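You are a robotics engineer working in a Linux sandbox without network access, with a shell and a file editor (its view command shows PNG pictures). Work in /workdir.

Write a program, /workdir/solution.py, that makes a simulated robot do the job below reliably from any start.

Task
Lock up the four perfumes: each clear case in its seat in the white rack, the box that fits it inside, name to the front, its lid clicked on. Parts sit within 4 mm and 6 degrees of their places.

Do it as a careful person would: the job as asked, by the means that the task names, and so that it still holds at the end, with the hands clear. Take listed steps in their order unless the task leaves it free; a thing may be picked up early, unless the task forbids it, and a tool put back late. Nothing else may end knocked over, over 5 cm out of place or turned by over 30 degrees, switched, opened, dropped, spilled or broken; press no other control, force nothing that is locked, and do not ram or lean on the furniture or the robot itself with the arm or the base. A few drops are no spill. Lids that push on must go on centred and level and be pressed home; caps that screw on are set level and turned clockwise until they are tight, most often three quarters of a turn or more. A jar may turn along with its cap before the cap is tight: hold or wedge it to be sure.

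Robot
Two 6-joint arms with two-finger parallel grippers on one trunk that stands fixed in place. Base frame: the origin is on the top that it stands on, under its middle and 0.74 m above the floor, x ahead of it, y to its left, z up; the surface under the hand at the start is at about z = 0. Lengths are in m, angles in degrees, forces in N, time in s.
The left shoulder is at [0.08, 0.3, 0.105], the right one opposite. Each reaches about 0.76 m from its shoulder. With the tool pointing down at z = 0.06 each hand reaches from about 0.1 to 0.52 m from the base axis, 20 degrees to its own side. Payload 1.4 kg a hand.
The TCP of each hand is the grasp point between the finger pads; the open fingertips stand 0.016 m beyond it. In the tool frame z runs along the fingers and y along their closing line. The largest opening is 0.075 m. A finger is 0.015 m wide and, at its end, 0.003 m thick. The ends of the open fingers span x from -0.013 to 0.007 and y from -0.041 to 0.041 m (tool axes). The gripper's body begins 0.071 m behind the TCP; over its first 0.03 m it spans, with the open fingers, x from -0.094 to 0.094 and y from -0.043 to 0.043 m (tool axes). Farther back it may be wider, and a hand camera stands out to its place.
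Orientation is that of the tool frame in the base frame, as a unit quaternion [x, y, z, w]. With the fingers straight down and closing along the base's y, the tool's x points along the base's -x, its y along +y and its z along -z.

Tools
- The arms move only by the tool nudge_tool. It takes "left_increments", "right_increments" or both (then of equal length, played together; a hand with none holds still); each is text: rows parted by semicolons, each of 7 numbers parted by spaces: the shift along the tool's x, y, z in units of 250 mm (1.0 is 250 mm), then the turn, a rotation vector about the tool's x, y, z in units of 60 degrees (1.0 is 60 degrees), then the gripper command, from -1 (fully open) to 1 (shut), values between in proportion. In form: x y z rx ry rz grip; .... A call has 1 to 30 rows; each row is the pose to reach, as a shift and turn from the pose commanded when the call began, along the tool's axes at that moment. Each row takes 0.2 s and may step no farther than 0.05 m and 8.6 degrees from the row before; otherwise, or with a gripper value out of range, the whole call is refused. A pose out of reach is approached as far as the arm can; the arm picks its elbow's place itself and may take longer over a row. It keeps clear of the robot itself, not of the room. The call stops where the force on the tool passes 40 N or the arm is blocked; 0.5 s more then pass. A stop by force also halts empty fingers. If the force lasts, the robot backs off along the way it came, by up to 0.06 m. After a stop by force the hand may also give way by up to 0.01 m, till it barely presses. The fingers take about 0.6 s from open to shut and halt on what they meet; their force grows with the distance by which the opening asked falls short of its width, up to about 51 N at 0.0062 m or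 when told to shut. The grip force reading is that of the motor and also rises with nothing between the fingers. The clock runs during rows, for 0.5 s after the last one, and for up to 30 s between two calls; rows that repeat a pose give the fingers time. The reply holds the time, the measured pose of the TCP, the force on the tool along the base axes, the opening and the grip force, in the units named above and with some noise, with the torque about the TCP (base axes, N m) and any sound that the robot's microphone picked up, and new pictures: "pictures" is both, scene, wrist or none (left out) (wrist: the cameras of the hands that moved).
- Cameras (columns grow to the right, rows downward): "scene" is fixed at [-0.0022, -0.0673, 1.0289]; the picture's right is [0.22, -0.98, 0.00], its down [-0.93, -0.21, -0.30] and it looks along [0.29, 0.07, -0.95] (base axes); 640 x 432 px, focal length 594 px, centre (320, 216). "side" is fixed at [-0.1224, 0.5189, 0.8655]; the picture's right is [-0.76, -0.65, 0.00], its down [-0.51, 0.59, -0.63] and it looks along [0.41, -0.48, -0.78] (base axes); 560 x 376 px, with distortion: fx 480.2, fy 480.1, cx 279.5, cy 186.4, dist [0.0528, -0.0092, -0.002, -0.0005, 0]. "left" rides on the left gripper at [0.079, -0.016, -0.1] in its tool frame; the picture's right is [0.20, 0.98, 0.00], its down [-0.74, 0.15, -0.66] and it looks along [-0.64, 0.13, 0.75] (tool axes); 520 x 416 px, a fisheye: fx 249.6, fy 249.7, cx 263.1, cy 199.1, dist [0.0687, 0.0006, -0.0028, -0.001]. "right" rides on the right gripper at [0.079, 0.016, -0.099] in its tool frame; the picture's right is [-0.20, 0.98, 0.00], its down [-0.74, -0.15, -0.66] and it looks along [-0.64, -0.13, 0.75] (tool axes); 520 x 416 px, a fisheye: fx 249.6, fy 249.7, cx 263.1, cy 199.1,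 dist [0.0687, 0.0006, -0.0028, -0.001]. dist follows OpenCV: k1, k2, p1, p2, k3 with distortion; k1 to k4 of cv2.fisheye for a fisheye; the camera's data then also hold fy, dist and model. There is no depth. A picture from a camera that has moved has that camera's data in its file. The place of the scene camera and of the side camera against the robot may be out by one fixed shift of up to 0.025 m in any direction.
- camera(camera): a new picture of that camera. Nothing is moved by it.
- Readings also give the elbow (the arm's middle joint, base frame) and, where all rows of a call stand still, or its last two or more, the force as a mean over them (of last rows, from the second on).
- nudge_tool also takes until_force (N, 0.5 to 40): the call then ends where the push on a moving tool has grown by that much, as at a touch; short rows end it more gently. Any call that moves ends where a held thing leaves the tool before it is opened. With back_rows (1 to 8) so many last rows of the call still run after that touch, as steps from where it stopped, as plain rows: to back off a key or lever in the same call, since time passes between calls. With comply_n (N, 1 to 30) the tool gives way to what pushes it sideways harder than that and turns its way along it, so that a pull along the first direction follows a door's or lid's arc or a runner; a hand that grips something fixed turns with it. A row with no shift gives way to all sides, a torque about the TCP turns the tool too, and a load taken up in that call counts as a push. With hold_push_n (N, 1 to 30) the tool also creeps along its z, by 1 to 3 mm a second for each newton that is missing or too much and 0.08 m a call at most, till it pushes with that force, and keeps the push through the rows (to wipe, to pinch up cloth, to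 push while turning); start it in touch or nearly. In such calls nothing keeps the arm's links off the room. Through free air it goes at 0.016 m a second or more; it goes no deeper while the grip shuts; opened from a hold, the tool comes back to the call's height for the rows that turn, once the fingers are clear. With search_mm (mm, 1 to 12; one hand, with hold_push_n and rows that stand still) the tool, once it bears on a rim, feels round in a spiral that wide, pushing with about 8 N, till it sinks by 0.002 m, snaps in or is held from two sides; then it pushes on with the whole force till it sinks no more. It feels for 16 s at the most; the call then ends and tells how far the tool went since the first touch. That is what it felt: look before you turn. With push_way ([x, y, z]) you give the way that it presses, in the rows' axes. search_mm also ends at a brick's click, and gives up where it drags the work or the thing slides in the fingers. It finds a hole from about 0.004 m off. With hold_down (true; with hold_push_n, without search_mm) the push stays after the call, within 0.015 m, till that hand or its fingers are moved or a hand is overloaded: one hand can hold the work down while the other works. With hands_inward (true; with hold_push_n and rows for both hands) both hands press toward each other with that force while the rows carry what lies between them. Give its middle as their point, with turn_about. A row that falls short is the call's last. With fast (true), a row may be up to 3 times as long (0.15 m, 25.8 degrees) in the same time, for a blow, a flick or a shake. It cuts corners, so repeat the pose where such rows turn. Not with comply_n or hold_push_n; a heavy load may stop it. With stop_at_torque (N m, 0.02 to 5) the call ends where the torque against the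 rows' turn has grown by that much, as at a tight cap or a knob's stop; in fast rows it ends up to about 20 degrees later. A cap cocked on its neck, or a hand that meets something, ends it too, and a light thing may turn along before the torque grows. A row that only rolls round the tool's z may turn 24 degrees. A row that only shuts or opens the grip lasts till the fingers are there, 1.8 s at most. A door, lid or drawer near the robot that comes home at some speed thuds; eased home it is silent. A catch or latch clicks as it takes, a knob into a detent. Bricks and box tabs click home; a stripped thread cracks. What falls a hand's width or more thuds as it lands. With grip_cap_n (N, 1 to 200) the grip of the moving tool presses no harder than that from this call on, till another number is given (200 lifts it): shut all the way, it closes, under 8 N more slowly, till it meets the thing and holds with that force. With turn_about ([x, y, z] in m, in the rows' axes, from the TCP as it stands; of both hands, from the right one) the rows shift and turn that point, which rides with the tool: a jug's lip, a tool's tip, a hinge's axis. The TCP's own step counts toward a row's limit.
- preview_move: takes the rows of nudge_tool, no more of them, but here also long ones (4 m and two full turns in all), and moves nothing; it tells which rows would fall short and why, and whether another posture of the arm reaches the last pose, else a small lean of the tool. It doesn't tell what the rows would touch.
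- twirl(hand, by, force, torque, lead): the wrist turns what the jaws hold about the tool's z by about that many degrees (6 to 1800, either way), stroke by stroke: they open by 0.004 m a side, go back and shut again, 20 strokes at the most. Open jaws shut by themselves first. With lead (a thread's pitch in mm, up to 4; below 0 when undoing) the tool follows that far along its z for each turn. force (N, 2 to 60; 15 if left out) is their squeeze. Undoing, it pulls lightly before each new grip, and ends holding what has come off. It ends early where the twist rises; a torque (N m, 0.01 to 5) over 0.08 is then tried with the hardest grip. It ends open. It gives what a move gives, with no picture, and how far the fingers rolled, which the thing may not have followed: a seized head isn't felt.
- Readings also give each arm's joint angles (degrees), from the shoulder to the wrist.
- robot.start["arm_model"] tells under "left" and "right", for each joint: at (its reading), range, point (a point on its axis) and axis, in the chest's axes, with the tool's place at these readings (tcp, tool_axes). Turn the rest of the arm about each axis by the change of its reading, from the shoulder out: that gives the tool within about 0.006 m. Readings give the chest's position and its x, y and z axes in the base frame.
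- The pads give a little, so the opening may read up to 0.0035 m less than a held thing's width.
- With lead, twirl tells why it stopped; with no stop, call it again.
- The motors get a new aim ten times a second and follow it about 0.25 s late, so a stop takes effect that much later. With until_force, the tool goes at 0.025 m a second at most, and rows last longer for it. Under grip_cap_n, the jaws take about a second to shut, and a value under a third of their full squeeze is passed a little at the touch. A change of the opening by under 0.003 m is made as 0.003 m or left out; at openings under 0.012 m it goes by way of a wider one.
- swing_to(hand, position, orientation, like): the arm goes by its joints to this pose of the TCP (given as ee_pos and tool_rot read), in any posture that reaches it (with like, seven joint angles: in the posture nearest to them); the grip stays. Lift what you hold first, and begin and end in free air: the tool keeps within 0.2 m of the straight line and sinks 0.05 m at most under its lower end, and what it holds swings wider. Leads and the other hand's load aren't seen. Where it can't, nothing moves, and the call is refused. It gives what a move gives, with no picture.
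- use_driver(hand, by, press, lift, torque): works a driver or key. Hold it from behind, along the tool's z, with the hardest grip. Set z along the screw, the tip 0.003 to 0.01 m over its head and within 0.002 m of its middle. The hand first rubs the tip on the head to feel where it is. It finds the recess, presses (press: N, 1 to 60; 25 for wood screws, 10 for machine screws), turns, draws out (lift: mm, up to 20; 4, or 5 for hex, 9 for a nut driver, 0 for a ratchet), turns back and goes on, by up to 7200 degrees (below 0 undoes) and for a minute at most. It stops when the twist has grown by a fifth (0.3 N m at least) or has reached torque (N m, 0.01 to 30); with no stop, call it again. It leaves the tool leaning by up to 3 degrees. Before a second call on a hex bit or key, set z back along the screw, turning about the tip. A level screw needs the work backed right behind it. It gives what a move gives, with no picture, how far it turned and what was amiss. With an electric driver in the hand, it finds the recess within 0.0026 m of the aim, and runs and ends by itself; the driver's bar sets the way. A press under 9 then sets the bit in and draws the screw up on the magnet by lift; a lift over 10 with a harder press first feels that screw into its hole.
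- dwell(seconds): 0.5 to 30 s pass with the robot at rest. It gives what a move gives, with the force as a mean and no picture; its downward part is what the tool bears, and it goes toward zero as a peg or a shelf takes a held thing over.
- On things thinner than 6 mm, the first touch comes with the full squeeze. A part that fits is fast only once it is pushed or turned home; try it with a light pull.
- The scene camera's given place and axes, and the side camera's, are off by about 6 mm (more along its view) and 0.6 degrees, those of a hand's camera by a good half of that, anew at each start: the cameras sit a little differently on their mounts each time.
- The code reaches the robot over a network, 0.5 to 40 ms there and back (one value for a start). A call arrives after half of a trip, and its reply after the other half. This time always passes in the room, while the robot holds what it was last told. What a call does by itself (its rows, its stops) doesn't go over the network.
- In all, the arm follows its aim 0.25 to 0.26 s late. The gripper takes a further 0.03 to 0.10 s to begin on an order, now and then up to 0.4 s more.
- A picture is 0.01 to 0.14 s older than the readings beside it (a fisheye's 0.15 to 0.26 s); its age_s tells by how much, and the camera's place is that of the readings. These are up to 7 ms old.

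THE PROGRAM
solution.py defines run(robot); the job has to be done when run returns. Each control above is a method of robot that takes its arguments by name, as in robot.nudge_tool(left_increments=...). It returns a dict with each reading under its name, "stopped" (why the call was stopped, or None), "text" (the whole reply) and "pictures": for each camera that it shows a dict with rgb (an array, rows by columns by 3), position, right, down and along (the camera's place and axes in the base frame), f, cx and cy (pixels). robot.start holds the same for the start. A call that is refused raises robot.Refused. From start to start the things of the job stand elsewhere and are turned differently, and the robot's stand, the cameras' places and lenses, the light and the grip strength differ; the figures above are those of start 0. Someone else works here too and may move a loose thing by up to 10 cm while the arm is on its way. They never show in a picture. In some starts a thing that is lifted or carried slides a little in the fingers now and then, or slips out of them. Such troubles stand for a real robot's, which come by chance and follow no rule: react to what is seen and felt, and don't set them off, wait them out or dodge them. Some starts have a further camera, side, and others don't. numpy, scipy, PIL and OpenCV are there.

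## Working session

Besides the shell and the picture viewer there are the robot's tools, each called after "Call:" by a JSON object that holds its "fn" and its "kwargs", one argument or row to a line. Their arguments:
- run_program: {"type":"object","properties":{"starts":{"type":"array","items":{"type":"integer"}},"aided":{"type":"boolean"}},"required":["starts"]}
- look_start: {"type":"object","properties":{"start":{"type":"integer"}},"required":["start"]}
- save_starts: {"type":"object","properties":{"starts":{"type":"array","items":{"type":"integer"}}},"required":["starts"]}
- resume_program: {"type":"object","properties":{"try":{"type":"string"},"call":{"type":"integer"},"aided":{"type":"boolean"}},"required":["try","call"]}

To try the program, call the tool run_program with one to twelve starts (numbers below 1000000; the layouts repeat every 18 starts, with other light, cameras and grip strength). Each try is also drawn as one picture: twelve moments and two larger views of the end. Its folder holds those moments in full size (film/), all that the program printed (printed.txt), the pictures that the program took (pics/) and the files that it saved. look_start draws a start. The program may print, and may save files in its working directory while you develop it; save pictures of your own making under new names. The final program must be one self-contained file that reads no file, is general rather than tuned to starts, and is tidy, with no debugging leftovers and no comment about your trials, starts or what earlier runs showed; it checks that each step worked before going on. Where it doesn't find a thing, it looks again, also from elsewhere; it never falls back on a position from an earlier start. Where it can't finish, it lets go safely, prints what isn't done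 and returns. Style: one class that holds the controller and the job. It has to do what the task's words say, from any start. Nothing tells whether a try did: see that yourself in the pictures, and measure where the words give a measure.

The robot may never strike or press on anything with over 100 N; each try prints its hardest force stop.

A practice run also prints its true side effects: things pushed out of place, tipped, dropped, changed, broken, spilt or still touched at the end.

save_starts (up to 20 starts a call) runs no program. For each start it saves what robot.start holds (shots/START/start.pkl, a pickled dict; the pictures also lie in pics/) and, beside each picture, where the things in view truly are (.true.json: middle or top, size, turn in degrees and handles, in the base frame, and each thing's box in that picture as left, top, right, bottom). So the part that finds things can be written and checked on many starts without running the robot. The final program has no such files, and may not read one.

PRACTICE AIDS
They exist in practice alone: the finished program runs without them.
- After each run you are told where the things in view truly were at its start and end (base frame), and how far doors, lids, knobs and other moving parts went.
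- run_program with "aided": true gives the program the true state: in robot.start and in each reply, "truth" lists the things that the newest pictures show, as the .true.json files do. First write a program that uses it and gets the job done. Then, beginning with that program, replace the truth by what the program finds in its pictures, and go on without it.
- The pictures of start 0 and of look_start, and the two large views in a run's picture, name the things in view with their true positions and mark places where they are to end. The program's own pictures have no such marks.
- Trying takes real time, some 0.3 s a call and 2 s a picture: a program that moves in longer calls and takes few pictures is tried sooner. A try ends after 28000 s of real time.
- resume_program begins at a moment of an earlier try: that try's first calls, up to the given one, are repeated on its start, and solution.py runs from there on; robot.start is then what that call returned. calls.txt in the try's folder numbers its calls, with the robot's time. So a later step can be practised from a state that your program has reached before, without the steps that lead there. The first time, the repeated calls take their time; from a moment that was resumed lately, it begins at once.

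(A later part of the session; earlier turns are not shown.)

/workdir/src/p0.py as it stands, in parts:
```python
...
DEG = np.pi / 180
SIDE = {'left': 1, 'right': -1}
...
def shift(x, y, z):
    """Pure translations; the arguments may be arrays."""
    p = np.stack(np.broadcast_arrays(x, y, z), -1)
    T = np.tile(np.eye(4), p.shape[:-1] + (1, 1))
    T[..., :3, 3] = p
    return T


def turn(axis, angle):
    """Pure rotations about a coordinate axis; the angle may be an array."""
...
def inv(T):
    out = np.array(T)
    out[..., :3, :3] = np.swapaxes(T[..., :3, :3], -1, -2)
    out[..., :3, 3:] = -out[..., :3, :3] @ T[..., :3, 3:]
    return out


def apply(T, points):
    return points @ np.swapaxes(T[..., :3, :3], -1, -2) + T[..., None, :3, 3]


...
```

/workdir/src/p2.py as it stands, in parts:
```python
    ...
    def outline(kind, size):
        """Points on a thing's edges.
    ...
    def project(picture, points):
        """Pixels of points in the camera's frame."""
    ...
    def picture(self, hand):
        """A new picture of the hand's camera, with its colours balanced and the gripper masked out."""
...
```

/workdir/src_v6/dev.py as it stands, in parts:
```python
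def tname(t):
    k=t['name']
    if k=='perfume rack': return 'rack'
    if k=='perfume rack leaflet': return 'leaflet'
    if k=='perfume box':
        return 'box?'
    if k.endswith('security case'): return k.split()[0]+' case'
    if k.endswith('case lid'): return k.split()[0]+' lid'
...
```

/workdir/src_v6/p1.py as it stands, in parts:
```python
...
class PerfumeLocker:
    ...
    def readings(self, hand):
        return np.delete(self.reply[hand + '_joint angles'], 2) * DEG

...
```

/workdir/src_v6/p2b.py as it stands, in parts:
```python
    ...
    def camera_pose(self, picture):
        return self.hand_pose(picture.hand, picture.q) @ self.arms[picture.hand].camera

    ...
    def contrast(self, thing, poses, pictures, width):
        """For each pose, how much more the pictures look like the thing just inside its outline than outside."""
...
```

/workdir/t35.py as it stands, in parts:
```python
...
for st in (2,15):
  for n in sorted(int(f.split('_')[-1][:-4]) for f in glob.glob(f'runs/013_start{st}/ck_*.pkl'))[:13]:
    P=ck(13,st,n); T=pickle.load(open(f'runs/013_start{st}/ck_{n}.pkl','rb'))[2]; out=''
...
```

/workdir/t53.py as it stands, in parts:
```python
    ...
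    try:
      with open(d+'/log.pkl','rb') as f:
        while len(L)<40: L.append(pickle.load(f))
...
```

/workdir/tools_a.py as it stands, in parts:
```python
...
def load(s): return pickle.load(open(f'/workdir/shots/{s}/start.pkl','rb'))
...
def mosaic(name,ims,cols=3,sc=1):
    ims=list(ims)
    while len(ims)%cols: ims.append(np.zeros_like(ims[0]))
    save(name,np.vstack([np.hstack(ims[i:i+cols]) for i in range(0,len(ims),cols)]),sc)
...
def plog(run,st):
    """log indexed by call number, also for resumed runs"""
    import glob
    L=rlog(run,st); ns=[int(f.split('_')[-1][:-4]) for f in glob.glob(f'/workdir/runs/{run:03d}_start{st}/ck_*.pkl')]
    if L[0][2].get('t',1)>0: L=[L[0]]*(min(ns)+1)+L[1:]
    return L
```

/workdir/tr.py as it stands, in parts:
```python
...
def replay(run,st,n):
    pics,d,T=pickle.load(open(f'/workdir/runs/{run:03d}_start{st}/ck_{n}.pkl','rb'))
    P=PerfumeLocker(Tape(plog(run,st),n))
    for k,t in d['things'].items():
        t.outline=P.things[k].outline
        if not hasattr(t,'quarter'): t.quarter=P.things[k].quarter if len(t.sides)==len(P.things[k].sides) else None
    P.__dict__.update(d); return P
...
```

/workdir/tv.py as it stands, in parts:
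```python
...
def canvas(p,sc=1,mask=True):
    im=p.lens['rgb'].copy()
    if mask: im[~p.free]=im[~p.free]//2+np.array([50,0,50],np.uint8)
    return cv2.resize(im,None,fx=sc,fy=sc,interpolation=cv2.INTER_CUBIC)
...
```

```bash
cd /workdir && sed -n 135,260p src/p2.py; cat src/p2b.py
```

```text
                T = inv(pose @ shift(0, 0, size[2] / 2))
                start = apply(T, eye[None])[0]
                way, half = apply(T, points) - start + 1e-12, size / 2 + 0.001
                a, b = (-half - start) / way, (half - start) / way
                enter, leave = np.minimum(a, b).max(-1), np.maximum(a, b).min(-1)
                free &= ~((enter < leave) & (enter < 1) & (leave > 0))
        return free

    def edges_in_view(self, picture, thing, pose):
        """The thing's edge points that show if it has this pose in the camera's frame."""
        model, camera = thing.outline, self.pose(picture.hand) @ self.arms[picture.hand].camera
        points = apply(pose, model.points)
        pixels = self.project(picture, points)
        sight = unit(inv(pose)[:3, 3] - model.points)
        face_a, face_b = (sight * model.a).sum(1), (sight * model.b).sum(1)
        slope = np.stack([self.project(picture, points + 1e-5 * axis) - pixels for axis in pose[:3, :3].T], -1) / 1e-5
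        along = np.einsum('nij,nj->ni', slope, model.along)
        normal = unit(along[:, ::-1] * [1, -1])
        gradient = np.einsum('ni,nij->nj', normal, slope)
        corner, solid = model.style == CORNER, thing.kind in ('box', 'lid')
        wide_a, wide_b = ((face > 0) & (np.abs(((self.project(picture, apply(pose, model.points - across * thing.size)) - pixels)
                                                * normal).sum(1)) > 4 * solid)
                          for face, across in ((face_a, model.b), (face_b, model.a)))
        inner = corner & wide_a & wide_b & solid
        shown = np.where(corner, (wide_a != wide_b) | inner, (face_a > 0.2 * (np.abs(model.a).max(1) > 0.8)) | ~model.a.any(1))
        shown &= self.lookup(picture.free, pixels) & self.unhidden(camera[:3, 3], apply(camera, points), thing)
        if thing.kind == 'case':
            shown &= corner | (model.points[:, 2] > RINGS[1]) | (np.abs(face_b + 0.29) > 0.21)  # a wall seen aslant dims the lower ring
        shown &= np.linalg.norm(along, axis=1) > 0.25 * np.linalg.norm(slope, axis=(1, 2)) / np.sqrt(2)
        outward = np.where((gradient * (model.b + model.a * corner[:, None])).sum(1) < 0, -1, 1)[:, None]
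        blur, radius = ROUNDING.get(thing.kind, (0, 0))
        cut = (corner & ~inner) * (blur + radius * (np.abs(gradient) * np.abs(model.a + model.b)).sum(1))
        pixels = pixels - cut[:, None] * normal * outward
        return SimpleNamespace(
            pixels=pixels[shown], normal=(normal * outward)[shown], inner=inner[shown],
            J=(np.c_[gradient, np.cross(model.points, gradient)] * outward)[shown],
            line=model.style[shown] == LINE, edge=model.edge[shown])

    def edge_strength(self, picture, thing, edges, reach):
        """How well an edge fits at each half pixel across each edge point; 1 is a clear edge."""
        offsets = np.arange(-2 * reach - 5, 2 * reach + 6) / 2
        grid = edges.pixels[:, None] + offsets[:, None] * edges.normal[:, None]
        along, image = edges.normal[:, None, ::-1] * [1, -1], np.dstack([self.cue(picture, thing), picture.rgb])
        profile = np.mean([cv2.remap(image, (grid + s * along).astype(np.float32), None, cv2.INTER_CUBIC,
                                     borderMode=cv2.BORDER_REPLICATE) for s in (-2, -1, 0, 1, 2)], 0)
        cue, rgb, middle = profile[..., 0], profile[..., 1:], profile[:, 5:-5, 0]
        fall = cue[:, 3:-7] - cue[:, 7:-3]
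        if thing.kind in ('case', 'leaflet'):
            ridge = middle - (cue[:, :-10] + cue[:, 10:]) / 2
            light = np.log(np.maximum(rgb[..., 1], 0.02))
            if thing.kind == 'case':
                flanks = np.maximum(light[:, :-10], light[:, 10:])
                ridge = np.maximum(ridge, 2 * (light[:, 5:-5] - flanks) * (flanks < -0.7))
                ridge = np.maximum(ridge, 1.3 * (np.minimum(light[:, :-10], light[:, 10:]) - light[:, 5:-5]) * (middle > 0.15))
            step = np.clip(fall / 0.2, -1, 2) * 0.6 + np.clip((light[:, 7:-3] - light[:, 3:-7]) / 0.08, -0.5, 2) * 0.5
            strength = np.where(edges.line[:, None], ridge / 0.3, step)
        else:
            change = np.linalg.norm(rgb[:, 3:-7] - rgb[:, 7:-3], axis=2) / (0.1 + rgb.mean((1, 2)))[:, None] / 0.15
            strength = change * np.where(edges.inner[:, None], 0.7, np.where(fall > -0.02, 1, 0.3 * (thing.kind == 'box')))
        return np.maximum(strength, 0) * self.lookup(picture.free, grid[:, 5:-5])

    def search_step(self, strength, J, mean, cov):
        """The twist, drawn from the given spread, that lays the most edge points on edges."""
        weight, table = np.linalg.inv(cov), np.minimum(strength, 1.3).astype(np.float32) ** 0.7
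        table -= 0.7 * cv2.blur(table, (25, 1))
        centre, scatter, rows = np.zeros(6), cov, np.arange(len(J))
        for _ in range(9):
            width = np.sqrt(np.einsum('ij,jk,ik', J, scatter, J) / len(J))
            smooth = cv2.GaussianBlur(cv2.dilate(table, np.ones((1, 2 * int(0.4 * width) + 1))), (0, 1), max(0.5, 0.3 * width))
            tries = centre + self.random.standard_normal((700, 6)) @ np.linalg.cholesky(scatter + 1e-14 * np.eye(6)).T
            columns = np.clip(2 * tries @ J.T + table.shape[1] / 2, 0, table.shape[1] - 1).astype(int)
            score = 100 * smooth[rows, columns].mean(1) - 0.7 * (((tries - mean) @ weight) * (tries - mean)).sum(1)
            best = tries[np.argsort(-score)[:35]]
            centre, scatter = best.mean(0), 0.9 * np.cov(best.T) + 0.2 * scatter
        return best[:5].mean(0)

    def fit(self, picture, thing, guess, cov):
        """Fits a thing's edges, from a guess of its pose in the camera's frame and that guess's covariance."""
        pose, limit = guess, 40
        for stage in range(6):
            edges = self.edges_in_view(picture, thing, pose)
            if (~edges.inner).sum() < 12:
                return None
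            J, back = edges.J, to_twist(inv(pose) @ guess)
            reach = int(np.clip(3 * np.sqrt(np.einsum('ij,jk,ik', J, cov, J) / len(J)), 3, limit))
            strength = self.edge_strength(picture, thing, edges, reach)
            if reach > 3:
                near = np.linalg.inv(np.linalg.inv(cov) + J.T @ J / len(J) / limit ** 2 * 4)
                pose = pose @ from_twist(self.search_step(strength, J, back, near if stage else cov))
                limit = max(3, reach // 3)
                continue
            offsets, rows = np.arange(-6, 7) / 2, np.arange(len(J))
            k = np.clip((strength * np.exp(-offsets ** 2 / 10)).argmax(1), 1, 11)
            k = np.clip(k + np.argmax([strength[rows, k + i] for i in (-1, 0, 1)], 0) - 1, 1, 11)
            before, peak, after = (strength[rows, k + i] for i in (-1, 0, 1))
            found = offsets[k] + 0.5 * np.clip(0.5 * (before - after) / np.minimum(before - 2 * peak + after, -1e-6), -1, 1)
            clear, step = np.clip(peak, 0, 1) ** 2 * (peak > 0.3), np.zeros(6)
            for _ in range(6):
                share = clear / (1 + ((found - J @ step) / 0.7) ** 2) ** 2
                weight = share / (0.35 ** 2 + np.bincount(edges.edge, share)[edges.edge] * 0.25 ** 2)
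                information = J.T @ (J * weight[:, None])
                step = np.linalg.solve(information + np.linalg.inv(cov), J.T @ (weight * found) + np.linalg.solve(cov, back))
            pose, limit = pose @ from_twist(step), 3
            if stage > 0 and np.abs(J @ step).mean() < 0.15 or stage == 5:
                break
        error = found - J @ step
        matched = ((np.abs(error) < 1) & (peak > 0.4))[~edges.inner]
        return SimpleNamespace(pose=pose, information=information, pull=J.T @ (weight * error),
                               quality=matched.mean(), count=len(matched))

    def measure(self, picture, thing, slack, drop=0):
        """Fits a thing near where it is expected, or a drop below; slack is how far it may have moved unseen."""
        hand, mount = picture.hand, self.arms[picture.hand].camera
        pose, J = self.relative(hand, thing.name)
        cov = J @ self.cov @ J.T + slack @ slack.T + np.diag(spread(0.0005, 0.3) ** 2)
        return self.fit(picture, thing, inv(mount) @ shift(*-drop * self.pose(hand)[2, :3]) @ pose, cov)

    def evidence(self, picture, thing, fit):
        """A fit as measurements for the filter."""
        pose, J = self.relative(picture.hand, thing.name)
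        scale = spread(0.001, 1)
        values, vectors = np.linalg.eigh(fit.information * np.outer(scale, scale))
        values, vectors = values[values > 1e-3], vectors[:, values > 1e-3]
        offset = to_twist(inv(pose) @ self.arms[picture.hand].camera @ fit.pose) / scale
        residual = vectors.T @ offset + vectors.T @ (fit.pull * scale) / values
        weight = 1 / np.sqrt(1 / values + 0.1 ** 2)

    # ------------------------------------------------------------------ finding things

    def camera_pose(self, picture):
        return self.hand_pose(picture.hand, picture.q) @ self.arms[picture.hand].camera

    def recall(self, hand, state):
        """Sets the filter's arm to the readings and play of an earlier moment."""
        self.arm_moved(hand, [state.q])
        self.arms[hand].side = state.side

    def revisit(self, pictures, step):
        """Applies a step to earlier pictures, each with its arm as it was then, till one gives True."""
        now = {hand: SimpleNamespace(q=arm.q, side=arm.side) for hand, arm in self.arms.items()}
        try:
            for picture in pictures:
                self.recall(picture.hand, picture)
                if step(picture) is True:
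                    return True
            return False
        finally:
            for hand, state in now.items():
                self.recall(hand, state)

    @staticmethod
    def merit(thing, fit):
        """By how many edge points a fit is better than one that merely convinces."""
        if fit is None or fit.count < 15:
            return -1
        return (fit.quality - (0.6 if thing.kind in ('case', 'rack') or thing.parent else 0.7)) * fit.count - 4

    def refit(self, picture, thing, scale):
        """Fits a thing with this multiple of its slack.

        A held thing may have slid down; a nearly square one on the table is tried both ways round.
        """
        fit = self.measure(picture, thing, scale * self.slack(thing))
        if scale > 1 and thing.parent in SIDE:
            slid = [self.measure(picture, thing, 2 * self.slack(thing), drop) for drop in (0.008, 0.016)]
            return max([fit, *slid], key=lambda f: self.merit(thing, f))
        if thing.quarter is not None and thing.parent is None:
            self.relabel(thing, thing.quarter)
            other = self.measure(picture, thing, scale * self.slack(thing))
            merits, turned = np.maximum([self.merit(thing, f) for f in (fit, other)], 0), np.abs(thing.sides[:, 0, 0]) > 0.5
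            thing.marks += 0.1 * merits[turned.astype(int)]
            if turned[thing.marks.argmax()]:
                return other
            self.relabel(thing, inv(thing.quarter))
        return fit

    def track(self, picture, watched=()):
        """Updates the filter from all known things in a picture and returns their fits.

        The watched things are those that may have shifted.
        """
        fits, first, camera = {}, True, inv(self.camera_pose(picture))
        things = [t for t in self.things.values() if t.found and t.kind != 'leaflet' and t.name not in picture.used]
        rank = {t.name: len(self.edges_in_view(picture, t, camera @ self.pose(t.name)).J) * (0.4 if t.kind == 'case' else 1)
                for t in things}
        for thing in sorted(things, key=lambda t: (t.name in watched, t.parent in SIDE, -rank[t.name])):
            for scale in (0.4,) if thing.name not in watched else (1,) if thing.parent == OTHER[picture.hand] else (1, 4):
                fit = fits[thing.name] = self.refit(picture, thing, scale)
                if self.merit(thing, fit) >= 0 or scale == 1 and self.bears_out(picture, thing, fit):
                    break
            else:
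                continue
            if self.surprise(picture, thing, fit) > 4:
                if first and thing.parent not in SIDE:
                    self.loosen((picture.hand, 'stray'), 2 * self.STRAY)
                self.loosen(thing.name, scale * self.slack(thing))
            self.correct(*self.evidence(picture, thing, fit))
            picture.used.add(thing.name)
            thing.marks += [self.mark_score(thing, picture, fit.pose @ side) for side in thing.sides]
            first = False
        return fits

    def bears_out(self, picture, thing, fit):
        """Whether a faint fit will do, because it shows a held, seated or fallen thing just where it is expected."""
        if not (thing.parent or thing.fallen) or fit is None or fit.count < 25:
            return False
        return fit.quality > (0.45 if fit.count > 100 else 0.5) and self.surprise(picture, thing, fit) < 4

    def surprise(self, picture, thing, fit):
        """How far a fit lies from what the filter expects, in standard deviations."""
        J, residual = self.evidence(picture, thing, fit)
        return np.sqrt(residual @ np.linalg.solve(J @ self.cov @ J.T + np.eye(len(J)), residual))

    def contrast(self, thing, poses, pictures, width):
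        """For each pose, how much more the pictures look like the thing just inside its outline than outside."""
        model = thing.outline
        k = np.arange(len(model.points))[::max(1, len(model.points) // 70)]
        corner, line = model.style[k] == CORNER, model.style[k] == LINE
        out = width * (model.b[k] + model.a[k] * corner[:, None])
        probes = np.vstack([model.points[k] - out * ~line[:, None], model.points[k] + out * (1 + line[:, None] / 2),
                            model.points[k] - 1.5 * out]).astype(np.float32)
        total, count = np.zeros(len(poses)), np.zeros(len(poses))
        for picture in pictures:
            camera = self.camera_pose(picture)
            local = (inv(camera) @ poses).astype(np.float32)
            sight = inv(local)[:, None, :3, 3] - model.points[k]
            face_a, face_b = (sight * model.a[k]).sum(-1), (sight * model.b[k]).sum(-1)
            inside, outside, beyond = np.split(self.project(picture, apply(local, probes)), 3, 1)
            shown = np.where(corner, face_a * face_b < 0, face_a >= 0) & self.lookup(picture.free, inside) & self.lookup(picture.free, outside)
            cue = cv2.GaussianBlur(self.cue(picture, thing), (0, 0), 1)
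            around = self.lookup(cue, outside)
            step = self.lookup(cue, inside) - np.where(line, (around + self.lookup(cue, beyond)) / 2, around)
            weight = shown * np.clip(0.35 / np.linalg.norm(local[:, :3, 3], axis=1), 0, 1)[:, None] ** 2
            scale = np.where(line, 0.2, 0.35 if thing.kind == 'case' else 0.6)
            total += (np.clip(step / scale, -0.5, 1) * weight).sum(1)
            count += weight.sum(1)
        return total / (count + 0.15 * len(k))

    def likeness(self, thing, pictures, groups):
        """For each group of points, the share of the pictures in which it looks like the thing."""
        votes, seen = np.zeros((2, *groups.shape[:-2]))
        for picture in pictures:
            pixels = self.project(picture, apply(inv(self.camera_pose(picture)), groups))
            free = self.lookup(picture.free, pixels)
            votes += (free * np.clip(self.lookup(cv2.blur(self.cue(picture, thing), (3, 3)), pixels) / 0.4, 0, 1)).mean(-1)
            seen += free.mean(-1)
        for x, y, size in STAND:
            votes[box_distance(groups.mean(-2), shift(x, y, 0), size) < 0.015] = 0
        return votes / (seen + 0.3)

    def candidates(self, thing, pictures, area, rest, count):
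        """The best places (score, pose) for a thing that rests in the given way within an area (x, x, y, y)."""
        x, y = np.meshgrid(np.arange(*area[:2], 0.006), np.arange(*area[2:], 0.006))
        if thing.kind in SIZES:
            yaws, core, height = np.arange(0, 180, 10) * DEG, 0.6 * thing.size.min(), np.abs(rest[2, :3]) @ thing.size
            core = apply(shift(x, y, 0.2 * height), box_points((core, core, 0.6 * height), (2, 2, 2)))
            share = gaussian_filter(self.likeness(thing, pictures, core), 1.5)
            peak = np.where(share > 0.3, share / np.maximum(cv2.dilate(share, np.ones((7, 7))), 0.3) + 0.3 * share, 0).ravel()
            keep = np.argsort(-peak)[:min(450, (peak > 0.9).sum())]
            x, y = x.ravel()[keep], y.ravel()[keep]
        else:
            x, y, yaws = x.ravel(), y.ravel(), np.arange(-115, -64, 2.5) * DEG
        poses = (shift(x, y, 0)[:, None] @ turn(2, yaws) @ rest).reshape(-1, 4, 4)
        if not len(poses):
            return []
        scores = np.concatenate([self.contrast(thing, poses[k:k + 2000], pictures, 0.004) for k in range(0, len(poses), 2000)])
        found = []
        for _ in range(count):
            pose = poses[scores.argmax()]
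            scores[np.linalg.norm(poses[:, :2, 3] - pose[:2, 3], axis=1) < 0.02] = -1
            for size in (1, 0.4):
                dx, dy, angle = self.random.normal(0, size, (3, 120)) * [[0.002], [0.002], [(yaws[1] - yaws[0]) / 2]]
                near = pose @ inv(rest) @ shift(dx, dy, 0) @ turn(2, angle) @ rest
                fine = self.contrast(thing, near, pictures, 0.0025)
                pose = near[fine.argmax()]
            found.append((fine.max(), pose))
        return sorted(found, key=lambda f: -f[0])

    def tumbled(self, thing, pictures, area):
        """The best poses for a thing that may have come to rest on or against other things."""
        grid = np.stack(np.meshgrid(np.arange(*area[:2], 0.007), np.arange(*area[2:], 0.007), np.arange(0.008, 0.17, 0.007)), -1)
        share, found = self.likeness(thing, pictures, grid[..., None, :]), []
        for other in self.things.values():
            if other.found and other.kind in ('box', 'lid', thing.kind):
                share[box_distance(grid, self.pose(other.name), other.size) < 0.003] = 0
        share, centring = gaussian_filter(share ** 2, 1.5, mode='constant'), shift(0, 0, -thing.size[2] / 2)
        for _ in range(3):
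            middle = grid.reshape(-1, 3)[share.argmax()]
            share[np.linalg.norm(grid - middle, axis=-1) < 0.04] = 0
            yaw, slope, roll = self.random.random((3, 4000))
            poses = shift(*middle) @ turn(2, 2 * np.pi * yaw) @ turn(0, np.arccos(2 * slope - 1)) @ turn(2, np.pi * roll)
            for size in 0.72 ** np.arange(8):
                step = self.random.normal(0, size * spread(0.008, 15), (len(poses), 6)).T
                poses = poses @ shift(*step[:3]) @ turn(0, step[3]) @ turn(1, step[4]) @ turn(2, step[5])
                sunk = np.abs(poses[:, 2, :3]) @ thing.size / 2 - poses[:, 2, 3]
                scores = self.contrast(thing, poses @ centring, pictures, 0.002 + 0.004 * size) - 20 * np.clip(sunk, 0, None)
                poses = np.repeat(poses[np.argsort(-scores)[:int(5 + 60 * size)]], 20, 0)
            found.append(poses[0] @ centring)
        alike = [t for t in self.things.values() if t.found and t.kind == thing.kind]
        return [pose for pose in found if not any(self.overlap(thing, pose, t, self.pose(t.name)) for t in alike)]

    def find_fingers(self, pictures):
        """Corrects the camera's place on a hand by the open fingertips, which stay dark in all of its pictures."""
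        arm, seen = self.arms[pictures[0].hand], []
        image = cv2.resize(np.max([p.rgb.max(2) for p in pictures], 0), None, fx=4, fy=4, interpolation=cv2.INTER_CUBIC)

        def pixels(offset):
            return 4 * self.project(pictures[0], apply(inv(arm.camera), FINGERTIPS + offset)) + 1.5

        for u, v in pixels(0).astype(int) - 90:
            window = image[v:v + 220, u:u + 180]
            _, parts = cv2.connectedComponents((window < np.percentile(window, [3, 70]).mean()).astype(np.uint8))
            rows, columns = np.nonzero(parts == np.bincount(parts[-1], parts[-1] > 0).argmax())
            seen.append((u + columns[rows < rows.min() + 8].mean(), v + rows.min()))
        best = least_squares(lambda offset: np.r_[(pixels(offset) - seen).ravel() / 2, offset / 0.004], np.zeros(3))
        if np.abs(best.fun).max() < 5:
            arm.camera = shift(*-best.x) @ arm.camera

    def find_rack(self, picture):
        """Finds the rack in a picture, which also shows the main errors of that arm."""
        rack, fits = self.things['rack'], []
        _, J = self.relative(picture.hand, None)
        for _, pose in self.candidates(rack, [picture], (0.25, 0.5, -0.18, 0.19), np.eye(4), 4):
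            camera = adjoint(inv(pose)) @ J
            cov = 0.2 * camera @ self.cov @ camera.T + np.diag(spread(0.004, 1.5) ** 2)
            fits.append(self.fit(picture, rack, inv(self.camera_pose(picture)) @ pose, cov))
        fit = max(filter(None, fits), key=lambda f: f.quality, default=None)
        if fit is None or fit.count < 180 or fit.quality < 0.8:
            return False
        if not rack.found:
            seen = self.camera_pose(picture) @ fit.pose
            self.reset('rack', None, shift(*seen[:2, 3], 0) @ turn(2, np.arctan2(seen[1, 0], seen[0, 0])),
                       spread([0.05, 0.05, 0], [0, 0, 10]))
        self.correct(*self.evidence(picture, rack, fit))
        picture.used.add('rack')
        return True

    @staticmethod
    def overlap(thing, pose, other, other_pose):
        return box_distance(apply(pose, box_points(thing.size, (5, 4, 5))), other_pose, other.size).min() < -0.006

    def options(self, thing, pictures, area, rest):
        """The likely places (score, pose) for a thing that no known thing takes up."""
        known = [t for t in self.things.values() if t.found and t.kind != 'leaflet' and thing.kind != 'rack']
        return [(score, pose) for score, pose in self.candidates(thing, pictures, area, rest, 4)
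                if score > 0.3 and not any(self.overlap(thing, pose, t, self.pose(t.name)) for t in known)]

    def adopt(self, thing, pose):
        """Begins anew with a thing that was seen at this pose. Only a fall turns it over."""
        self.reset(thing.name, None, pose, np.zeros(6))
        self.loosen(thing.name, self.slack(thing))
        thing.marks = (0.2 if thing.fallen else 50) * (pose @ thing.sides)[:, 2, 2]

    def find_standing(self, kind, pictures, area):
        """Finds the things of a kind, each in a place of its own."""
        choices = [(0, [])]
        for thing in (t for t in self.things.values() if t.kind == kind):
            options = self.options(thing, pictures, area, np.eye(4))
            choices += [(total + score, chosen + [(thing, pose)]) for total, chosen in choices for score, pose in options
                        if not any(self.overlap(thing, pose, *other) for other in chosen)]
            choices = sorted(choices, key=lambda c: -c[0])[:30]
        for thing, pose in choices[0][1]:
            self.adopt(thing, pose)

    def find_lost(self, thing, pictures, area):
        """Finds a thing that may stand, lie or lean anywhere in an area, or be at its goal. Tells whether it did."""
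        ways = rests(thing)[:{'rack': 1, 'case': 6}.get(thing.kind, 3)]
        options = sorted((o for rest in ways for o in self.options(thing, pictures, area, rest)), key=lambda o: -o[0])
        options = [(pose, spread(0.003, 2), 'flat') for _, pose in options[:6]]
        if thing.kind in SIZES:
            parent, pose, _ = self.goal(thing)
            options.append((self.pose(parent) @ pose, spread(0.005, 4), 'home'))
            options += [(pose, spread(0.004, 4), 'askew') for pose in self.tumbled(thing, pictures, area)]
        scores = []
        for pose, sigma, way in options:
            fits = [self.fit(p, thing, inv(self.camera_pose(p)) @ pose, np.diag(sigma ** 2)) for p in pictures]
            merits = np.array([self.merit(thing, fit) for fit in fits if fit is not None and fit.count >= 25])
            convincing = (merits > 0).sum() >= max(2, len(merits) / 2)
            scores.append((np.maximum(merits, -5) - 4 * (way == 'askew')).sum() if convincing else -np.inf)
        if not np.isfinite(max(scores, default=-np.inf)):
            return False
        pose, sigma, way = options[np.argmax(scores)]
        thing.fallen |= way == 'askew' or (pose @ thing.sides)[:, 2, 2].max() < 0.9
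        self.adopt(thing, pose)
        self.loosen(thing.name, sigma * (thing.fallen or way == 'home'))
        if way == 'home':
            thing.marks += 50 * np.trace(thing.sides, axis1=1, axis2=2)  # it got there as it was held
        self.revisit(pictures, lambda picture: self.track(picture, [thing.name]))
        return True

    def mark_score(self, thing, picture, pose):
        """How well a thing's marks show if it has this pose in the camera's frame; 1 is a clear view.

        A lid has a yellow dot on its top, a box has a disc on its front and a label on its back.
        """
        (w, d, h), score, camera = thing.size, 0, self.camera_pose(picture)

        def patch(face, across, up):
            """The colours on a face's grid of points, where they show, and how good the view is."""
            across, up = np.meshgrid(across, up)
            points = apply(pose @ face, np.dstack([across, 0 * up, up]))
            pixels, middle = self.project(picture, points), points.mean((0, 1))
            shown = self.lookup(picture.free, pixels) & self.unhidden(camera[:3, 3], apply(camera, points), thing)
            view = np.clip((unit(middle) @ (pose @ face)[:3, 1] - 0.15) / 0.4, 0, 1) * min(0.3 / np.linalg.norm(middle), 1)
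            return self.lookup(picture.rgb, pixels), shown.all(1), view

        if thing.kind == 'lid':
            colours, shown, view = patch(shift(0, 0, h) @ turn(0, -np.pi / 2), [-0.003, 0.003], [-0.003, 0.003])
            red, _, blue = colours.mean((0, 1))
            score = (1 if red > 1.6 * blue else -1) * shown.all() * view
        elif thing.kind == 'box':
            across = np.array([-0.4, -0.36, -0.12, -0.04, 0.04, 0.12, 0.36, 0.4]) * w
            for half, (low, high) in enumerate(((DISC * h - 0.22 * w, DISC * h + 0.22 * w), np.multiply(LABEL, h))):
                colours, shown, view = patch(turn(2, half * np.pi) @ shift(0, -d / 2, 0), across, np.arange(low, high, 0.002))
                middle, left, right = (np.log(part.mean(1)) for part in (colours[:, 2:6], colours[:, :2], colours[:, 6:]))
                change = np.minimum(np.linalg.norm(middle - left, axis=1), np.linalg.norm(middle - right, axis=1))
                marked = change ** 2 / (change ** 2 + (0.65 * BOX_COLOURS[thing.index][1]) ** 2) - 0.4
                score += (marked * shown).sum() / 5 * view
        return score

    def orient(self, thing):
        """Turns a thing's frame to match its marks. Returns how sure its top, and a box's front, then are."""
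        scores = thing.marks + 0.002 * np.trace(thing.sides, axis1=1, axis2=2)
        self.relabel(thing, thing.sides[scores.argmax()])
        rivals = (thing.sides[:, 2, 2] < 0.5) | (thing.sides[:, 1, 1] < 0.5) & (thing.kind == 'box')
        return scores.max() - scores[rivals].max(initial=-np.inf)

    def read_survey(self, pictures):
        """Finds everything in pictures from all over the table."""
        own = {hand: [p for p in pictures if p.hand == hand] for hand in SIDE}
        if not all(self.revisit(own[hand], self.find_rack) for hand in SIDE):
            self.things['rack'].found = False
            raise Trouble('the rack is not in sight')
        self.revisit(pictures, self.track)
        for kind, views, area in (('lid', pictures, (0.06, 0.42, -0.42, 0.42)), ('box', own['right'], (0.1, 0.66, -0.52, 0)),
                                  ('case', own['left'], (0.1, 0.66, 0, 0.56))):
            self.find_standing(kind, views, area)
            self.revisit(pictures, self.track)
            for thing in self.things.values():
                if thing.kind == kind and not any(thing.name in p.used for p in pictures):
                    self.reset(thing.name, None, shift(np.mean(area[:2]), np.mean(area[2:]), 0), np.zeros(6))
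                    thing.found = False
        x, y = self.pose('rack')[:2, 3]
        area = (x + 0.16, x + 0.28, y - 0.1, y + 0.13)
        _, pose = self.candidates(self.things['leaflet'], own['left'][:2] + own['right'][:2], area, np.eye(4), 2)[0]
        self.reset('leaflet', None, pose, np.zeros(6))
        cases = [self.pose(t.name)[1, 3] for t in self.things.values() if t.kind == 'case' and t.found]
        self.clutter = max(cases, default=0.35) + 0.08
```

```bash
cd /workdir && export OMP_NUM_THREADS=1 OPENBLAS_NUM_THREADS=1 && cat tv.py | head -60; cat > t74.py <<'E'
from tr import *
import glob,re,os
rows=[]
for d in sorted(glob.glob('/workdir/runs/0[12]*_start*')+glob.glob('/workdir/runs/030_start*')):
    cks=sorted(glob.glob(d+'/ck_*.pkl'),key=lambda f:int(re.findall(r'ck_(\d+)',f)[0]))
    if not cks or not os.path.exists(d+'/log.pkl'): continue
    run,st=map(int,re.findall(r'(\d+)_start(\d+)',d)[0])
    try:
        pics,D,T=pickle.load(open(cks[0],'rb')); L=plog(run,st)
    except Exception as e: continue
    lf=rk=None
    for n,k,r in L:
        for t in (r.get('truth',[]) if isinstance(r,dict) else []):
            if 'leaflet' in t['name']: lf=lf or t
            elif t['name']=='perfume rack': rk=rk or t
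        if lf and rk: break
    if not lf or 'leaflet' not in D['mean']: continue
    e=(D['mean']['leaflet']-D['mean']['rack'])[:2,3]; tr=np.subtract(lf['centre'],rk['centre'])[:2]
    rows.append((run,st,st%18,*(tr*1000),*((e-tr)*1000),lf['yaw'],np.arctan2(*D['mean']['leaflet'][1::-1,0])/DEG-lf['yaw']))
rows=np.array(rows); print(len(rows))
for l in range(18):
    r=rows[rows[:,2]==l]
    if len(r): print(l,len(r),r[0,3:5],r[0,7],'err max',np.abs(r[:,5:7]).max(0),np.abs(r[:,8]).max().round(1))
print(rows[np.abs(rows[:,5:7]).max(1)>25])
E
timeout 550 python3 t74.py
```

```text
from tp import *
class Replay:
    def __init__(s,L):
        s.start=L[0][2]; s.L=L; s.i=0
    def camera(s,camera): return s.L[s.i][2]
def survey(run,st):
    L=rlog(run,st); R=Replay(L); P=PerfumeLocker(R); pics=[]; TR=tmap(L[0][2].get('truth',[]))
    for i,(n,k,r) in enumerate(L):
        R.i=i
        if 'refused' in r or len(pics)>=16: continue
        if n=='nudge_tool':
            P.reply=r
            for h in SIDE: P.arm_moved(h,[P.readings(h)])
        if n=='camera':
            pics.append(P.picture(k['camera'])); pics[-1].truth=tmap(r.get('truth',[]))
            for kk,t in pics[-1].truth.items(): TR.setdefault(kk,t)
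    return P,pics,TR
def recall(P,p): P.arm_moved(p.hand,[p.q]); P.arms[p.hand].side=p.side
def canvas(p,sc=1,mask=True):
    im=p.lens['rgb'].copy()
    if mask: im[~p.free]=im[~p.free]//2+np.array([50,0,50],np.uint8)
    return cv2.resize(im,None,fx=sc,fy=sc,interpolation=cv2.INTER_CUBIC)
def drawfit(im,f,sc=1,name=''):
    for u,e,pk in zip(f.edges.pixels,f.error,f.peak):
        cv2.circle(im,tuple(np.round(((u+.5)*sc-.5)*16).astype(int)),12,(0,255,0) if abs(e)<1 and pk>.4 else (255,0,0),-1,cv2.LINE_AA,4)
    cv2.putText(im,'%s%.2f'%(name,f.quality),tuple((f.edges.pixels.mean(0)*sc).astype(int)),0,.4,(0,0,255),1,cv2.LINE_AA)
if __name__=='__main__':
    P,pics,TR=survey(6,int(sys.argv[1]))
    for k,t in TR.items(): P.reset(k,None,tpose(t),spread([.0004,.0004,.0001],[.05,.05,.3]))
    ims=[]
    for i in [4,2,3,5,1,0,10,8,9,11,7,6,12,13,14,15]:
        p=pics[i]; recall(P,p); im=canvas(p); t0=time.time(); out=''
        for kind in ('rack','lid','box','case','leaflet'):
            for t in P.things.values():
                if t.kind==kind and t.found:
                    f=P.measure(p,t,np.zeros(6))
                    if f is None: continue
                    drawfit(im,f); out+=' %s:%.2f/%d'%(t.name[:2]+t.kind[0],f.quality,f.count)
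                    if f.quality>.6 and f.count>25 and kind!='leaflet': P.absorb(p,t,f)
        print(i,'%.2fs'%(time.time()-t0),out); ims.append(im)
    mosaic('m0',ims[:8],4); mosaic('m1',ims[8:],4)
    for h in SIDE: print(h,P.mean[h,'zero']/DEG,to_twist(P.mean[h,'base'])/spread(.001,1),to_twist(P.mean[h,'mount'])/spread(.001,1))
100
0 4 [201.  13.] -90.0 err max [10.8 26.8] 1.1
1 5 [197.  21.] -91.0 err max [11.1  6.5] 2.8
2 7 [181.  45.] -84.0 err max [ 11.5 137.6] 1.9
3 7 [216.  48.] -90.0 err max [ 15.7 137.5] 2.2
4 5 [221.  45.] -94.0 err max [10.4 14.9] 2.8
5 6 [235.  29.] -93.0 err max [14.1 14.3] 1.6
6 4 [207.  40.] -86.0 err max [ 16.7 135.1] 1.2
7 4 [212.  35.] -87.0 err max [12.5 15.9] 1.2
8 5 [169. -32.] -88.0 err max [9.4 2.9] 1.9
9 5 [195.  -1.] -92.0 err max [12.3 21.1] 0.9
10 5 [200.  88.] -87.0 err max [ 16.9 134.6] 3.2
11 8 [232.  18.] -93.0 err max [10.8  3.1] 1.1
12 5 [235. -29.] -95.0 err max [14.2 21.3] 4.2
13 6 [206.  -6.] -91.0 err max [14.3 18.8] 1.7
14 5 [193.  31.] -89.0 err max [  8.8 131.3] 1.3
15 9 [215.  -8.] -92.0 err max [14.3 25.7] 1.1
16 6 [205.  64.] -91.0 err max [  7.9 134.6] 1.4
17 4 [188. -13.] -90.0 err max [11.2  3.1] 1.3
[[  13.     2.     2.   181.    45.    10.2 -137.6  -84.    -1.9]
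 [  17.    10.    10.   200.    88.    13.2 -134.3  -87.     0.1]
 [  17.     6.     6.   207.    40.    13.2 -133.9  -86.    -1. ]
 [  18.    14.    14.   193.    31.     7.2 -131.3  -89.     1.3]
 [  19.    34.    16.   205.    64.     4.6 -133.7  -91.     0.5]
 [  19.    39.     3.   216.    48.     8.5 -135.9  -90.    -0.4]
 [  20.   108.     0.   201.    13.   -10.8  -26.8  -90.    -1.1]
 [  27.  1024.    16.   205.    64.     7.9 -134.   -91.     1.4]
 [  27.  1029.     3.   216.    48.    -8.4 -135.2  -90.    -0.8]
 [  27.  1032.     6.   207.    40.    16.7 -135.1  -86.    -0.4]
 [  29.   402.     6.   207.    40.    -4.7  -84.9  -86.    -1.2]
 [  30.   412.    16.   205.    64.    -1.9 -134.6  -91.    -1.3]
 [  30.   417.     3.   216.    48.     9.8 -137.5  -90.    -1.6]
 [  30.   424.    10.   200.    88.    12.6 -134.6  -87.    -0.1]
 [  30.   429.    15.   215.    -8.   -14.3  -25.7  -92.     0.3]]
```

```bash
cd /workdir && export OMP_NUM_THREADS=1 OPENBLAS_NUM_THREADS=1 && sed -n 1,40p src/dev2.py | cut -c1-200; cat > t75.py <<'E'
from tr import *
import glob,re,os
def sload(run,st):
    d=f'/workdir/runs/{run:03d}_start{st}'
    n=min(int(re.findall(r'ck_(\d+)',f)[0]) for f in glob.glob(d+'/ck_*.pkl'))
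    P=replay(run,st,n); L=P.robot.L; pics=[]; lf=rk=None
    for nm,k,r in L:
        for t in (r.get('truth',[]) if isinstance(r,dict) else []):
            if 'leaflet' in t['name']: lf=lf or t
            elif t['name']=='perfume rack': rk=rk or t
        if lf and rk: break
    for i,(nm,k,r) in enumerate(L[:n+1]):
        if nm=='camera' and len(pics)<12: P.robot.i=i-1; pics.append(P.picture(k['camera']))
        elif nm=='nudge_tool' and 'text' in r:
            P.reply=r
            for h in SIDE: P.arms[h].q=P.readings(h)
    pics=[pics[o+k] for o in (0,6) for k in (4,2,3,5,1,0)]
    true=None
    if lf: true=shift(*(P.pose('rack')[:2,3]+np.subtract(lf['centre'],rk['centre'])[:2]),0)@turn(2,lf['yaw']*DEG)
    return P,pics,true
if __name__=='__main__':
    P,pics,true=sload(int(sys.argv[1]),int(sys.argv[2])); ims=[]; t=P.things['leaflet']
    for p in pics:
        im=canvas(p,1,True)
        for pose,c in ((true,(0,200,0)),):
            for u in P.project(p,apply(inv(P.camera_pose(p))@pose,t.outline.points)): cv2.circle(im,tuple(np.round(u).astype(int)),1,c,-1)
        ims.append(im)
        print([round(float(P.contrast(t,T[None],[p],.004)[0]),2) for T in (true,P.pose('leaflet'))])
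    mosaic('m0',ims,4)
E
python3 t75.py 30 412
```

```text
import os as _os
np.set_printoptions(precision=1,suppress=True,linewidth=200)
TRUTH={}; MM=spread(.001,1)
def _wrap(name,before=None,after=None):
    fn=getattr(PerfumeLocker,name,None)
    if fn is None: return
    def w(s,*a,**k):
        if before: before(s,*a,**k)
        r=fn(s,*a,**k)
        if after: after(s,r,*a,**k)
        return r
    setattr(PerfumeLocker,name,w)
def _sn(n): return n[:2]+n.split()[-1][0] if ' ' in n else n[:4]
_OUT=[]
def _say(s,*a): print('[%d %.0fs]'%(s.robot.n,s.reply['t']),*a,file=_OUT[0],flush=True)
def _state(s): return {k:v for k,v in s.__dict__.items() if k not in('robot','survey') and k[0]!='_'}
def _ck(s,*a,**k): _pk.dump((s.robot.pics,_state(s),TRUTH),open('ck_%d.pkl'%s.robot.n,'wb'))
_wrap('handle',before=_ck)
def _pl(s,o,t):
    if o is None: return _say(s,'NO PLAN',t.name)
    g=inv(s.mean[t.name]) if t.parent in SIDE else inv(s.pose(t.name))@o.tool
    if t.parent not in SIDE or (o.stand is None)!=(t.stand is None) or o.stand is not None and not np.allclose(o.stand,t.stand):
        _say(s,'PLAN' if t.parent not in SIDE else ' REPLAN',t.name,o.hand,'w%d t%d half%d'%(o.width*1000,round(np.arctan2(-g[2,0],-g[2,2])/DEG),o.half),'at',s.pose(t.name)[:3,3]*1000,'up%.1f'%s.pose(
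_wrap('plan',after=_pl)
_wrap('search',before=lambda s,t:_say(s,'SEARCH',t.name,s.pose(t.name)[:3,3]*1000),after=lambda s,r,t:_say(s,' FOUND',t.name,(s.pose(t.name)@[0,0,t.size[2]/2,1])[:3]*1000,'up%.1f'%s.pose(t.name)[2,2],
_wrap('lower',after=lambda s,r,h,*a,**k:s.arms[h].held or _say(s,' lower short %.1f'%(r*1000),'F',np.array(s.reply[h+'_force'])))
_wrap('plan_drag',after=lambda s,r,t:_say(s,'DRAG',t.name,r[0],r[1][:3,3]*1000,'z',r[1][:3,2],'way',r[2][:3,3]*1000))
_wrap('find_fingers',before=lambda s,p:setattr(s,'_cam',s.arms[p[0].hand].camera),after=lambda s,r,p:_say(s,'FINGERS',(s._cam-s.arms[p[0].hand].camera)[:3,3]*1000))
_wrap('recheck',after=lambda s,r,t:_say(s,' RECHECK',t.name,t.found,t.done))
_wrap('face',after=lambda s,h,*a:_say(s,' view',s.robot.pics+1,h,(s.pose(h)@s.arms[h].camera)[:3,3]*1000))
_wrap('survey',after=lambda s,r,j:_say(s,'SURVEY missing',[t.name for t in s.lost()],'marks',[round(s.orient(t),1) for t in s.things.values() if t.kind=='box']))
def _tb(s,p,slack=()):
    s._before={n:s.relative(p.hand,n)[0] for n,t in s.things.items() if t.found}
    TRUTH.update(tmap(s.robot.last.get('truth',[])))
    if slack and 'inner' not in p.cues:
        d=_state(s); d['things']={n:SimpleNamespace(**{k:v for k,v in t.__dict__.items() if k!='outline'}) for n,t in s.things.items()}; d.pop('reply')
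        with open('states.pkl','ab') as f: _pk.dump((s.robot.pics,s.robot.n,d,slack),f)
def _true(s,n):
    t=s.things[n]; par,pose,depth=s.goal(t); TRUTH.update(tmap(s.robot.last.get('truth',[])))
[0.07, 0.19]
[0.22, 0.18]
[0.2, 0.08]
[0.05, 0.0]
[0.12, 0.01]
[0.13, 0.14]
[0.13, 0.22]
[0.17, 0.24]
[0.26, 0.16]
[0.16, 0.11]
[-0.08, 0.02]
[0.1, 0.18]
```

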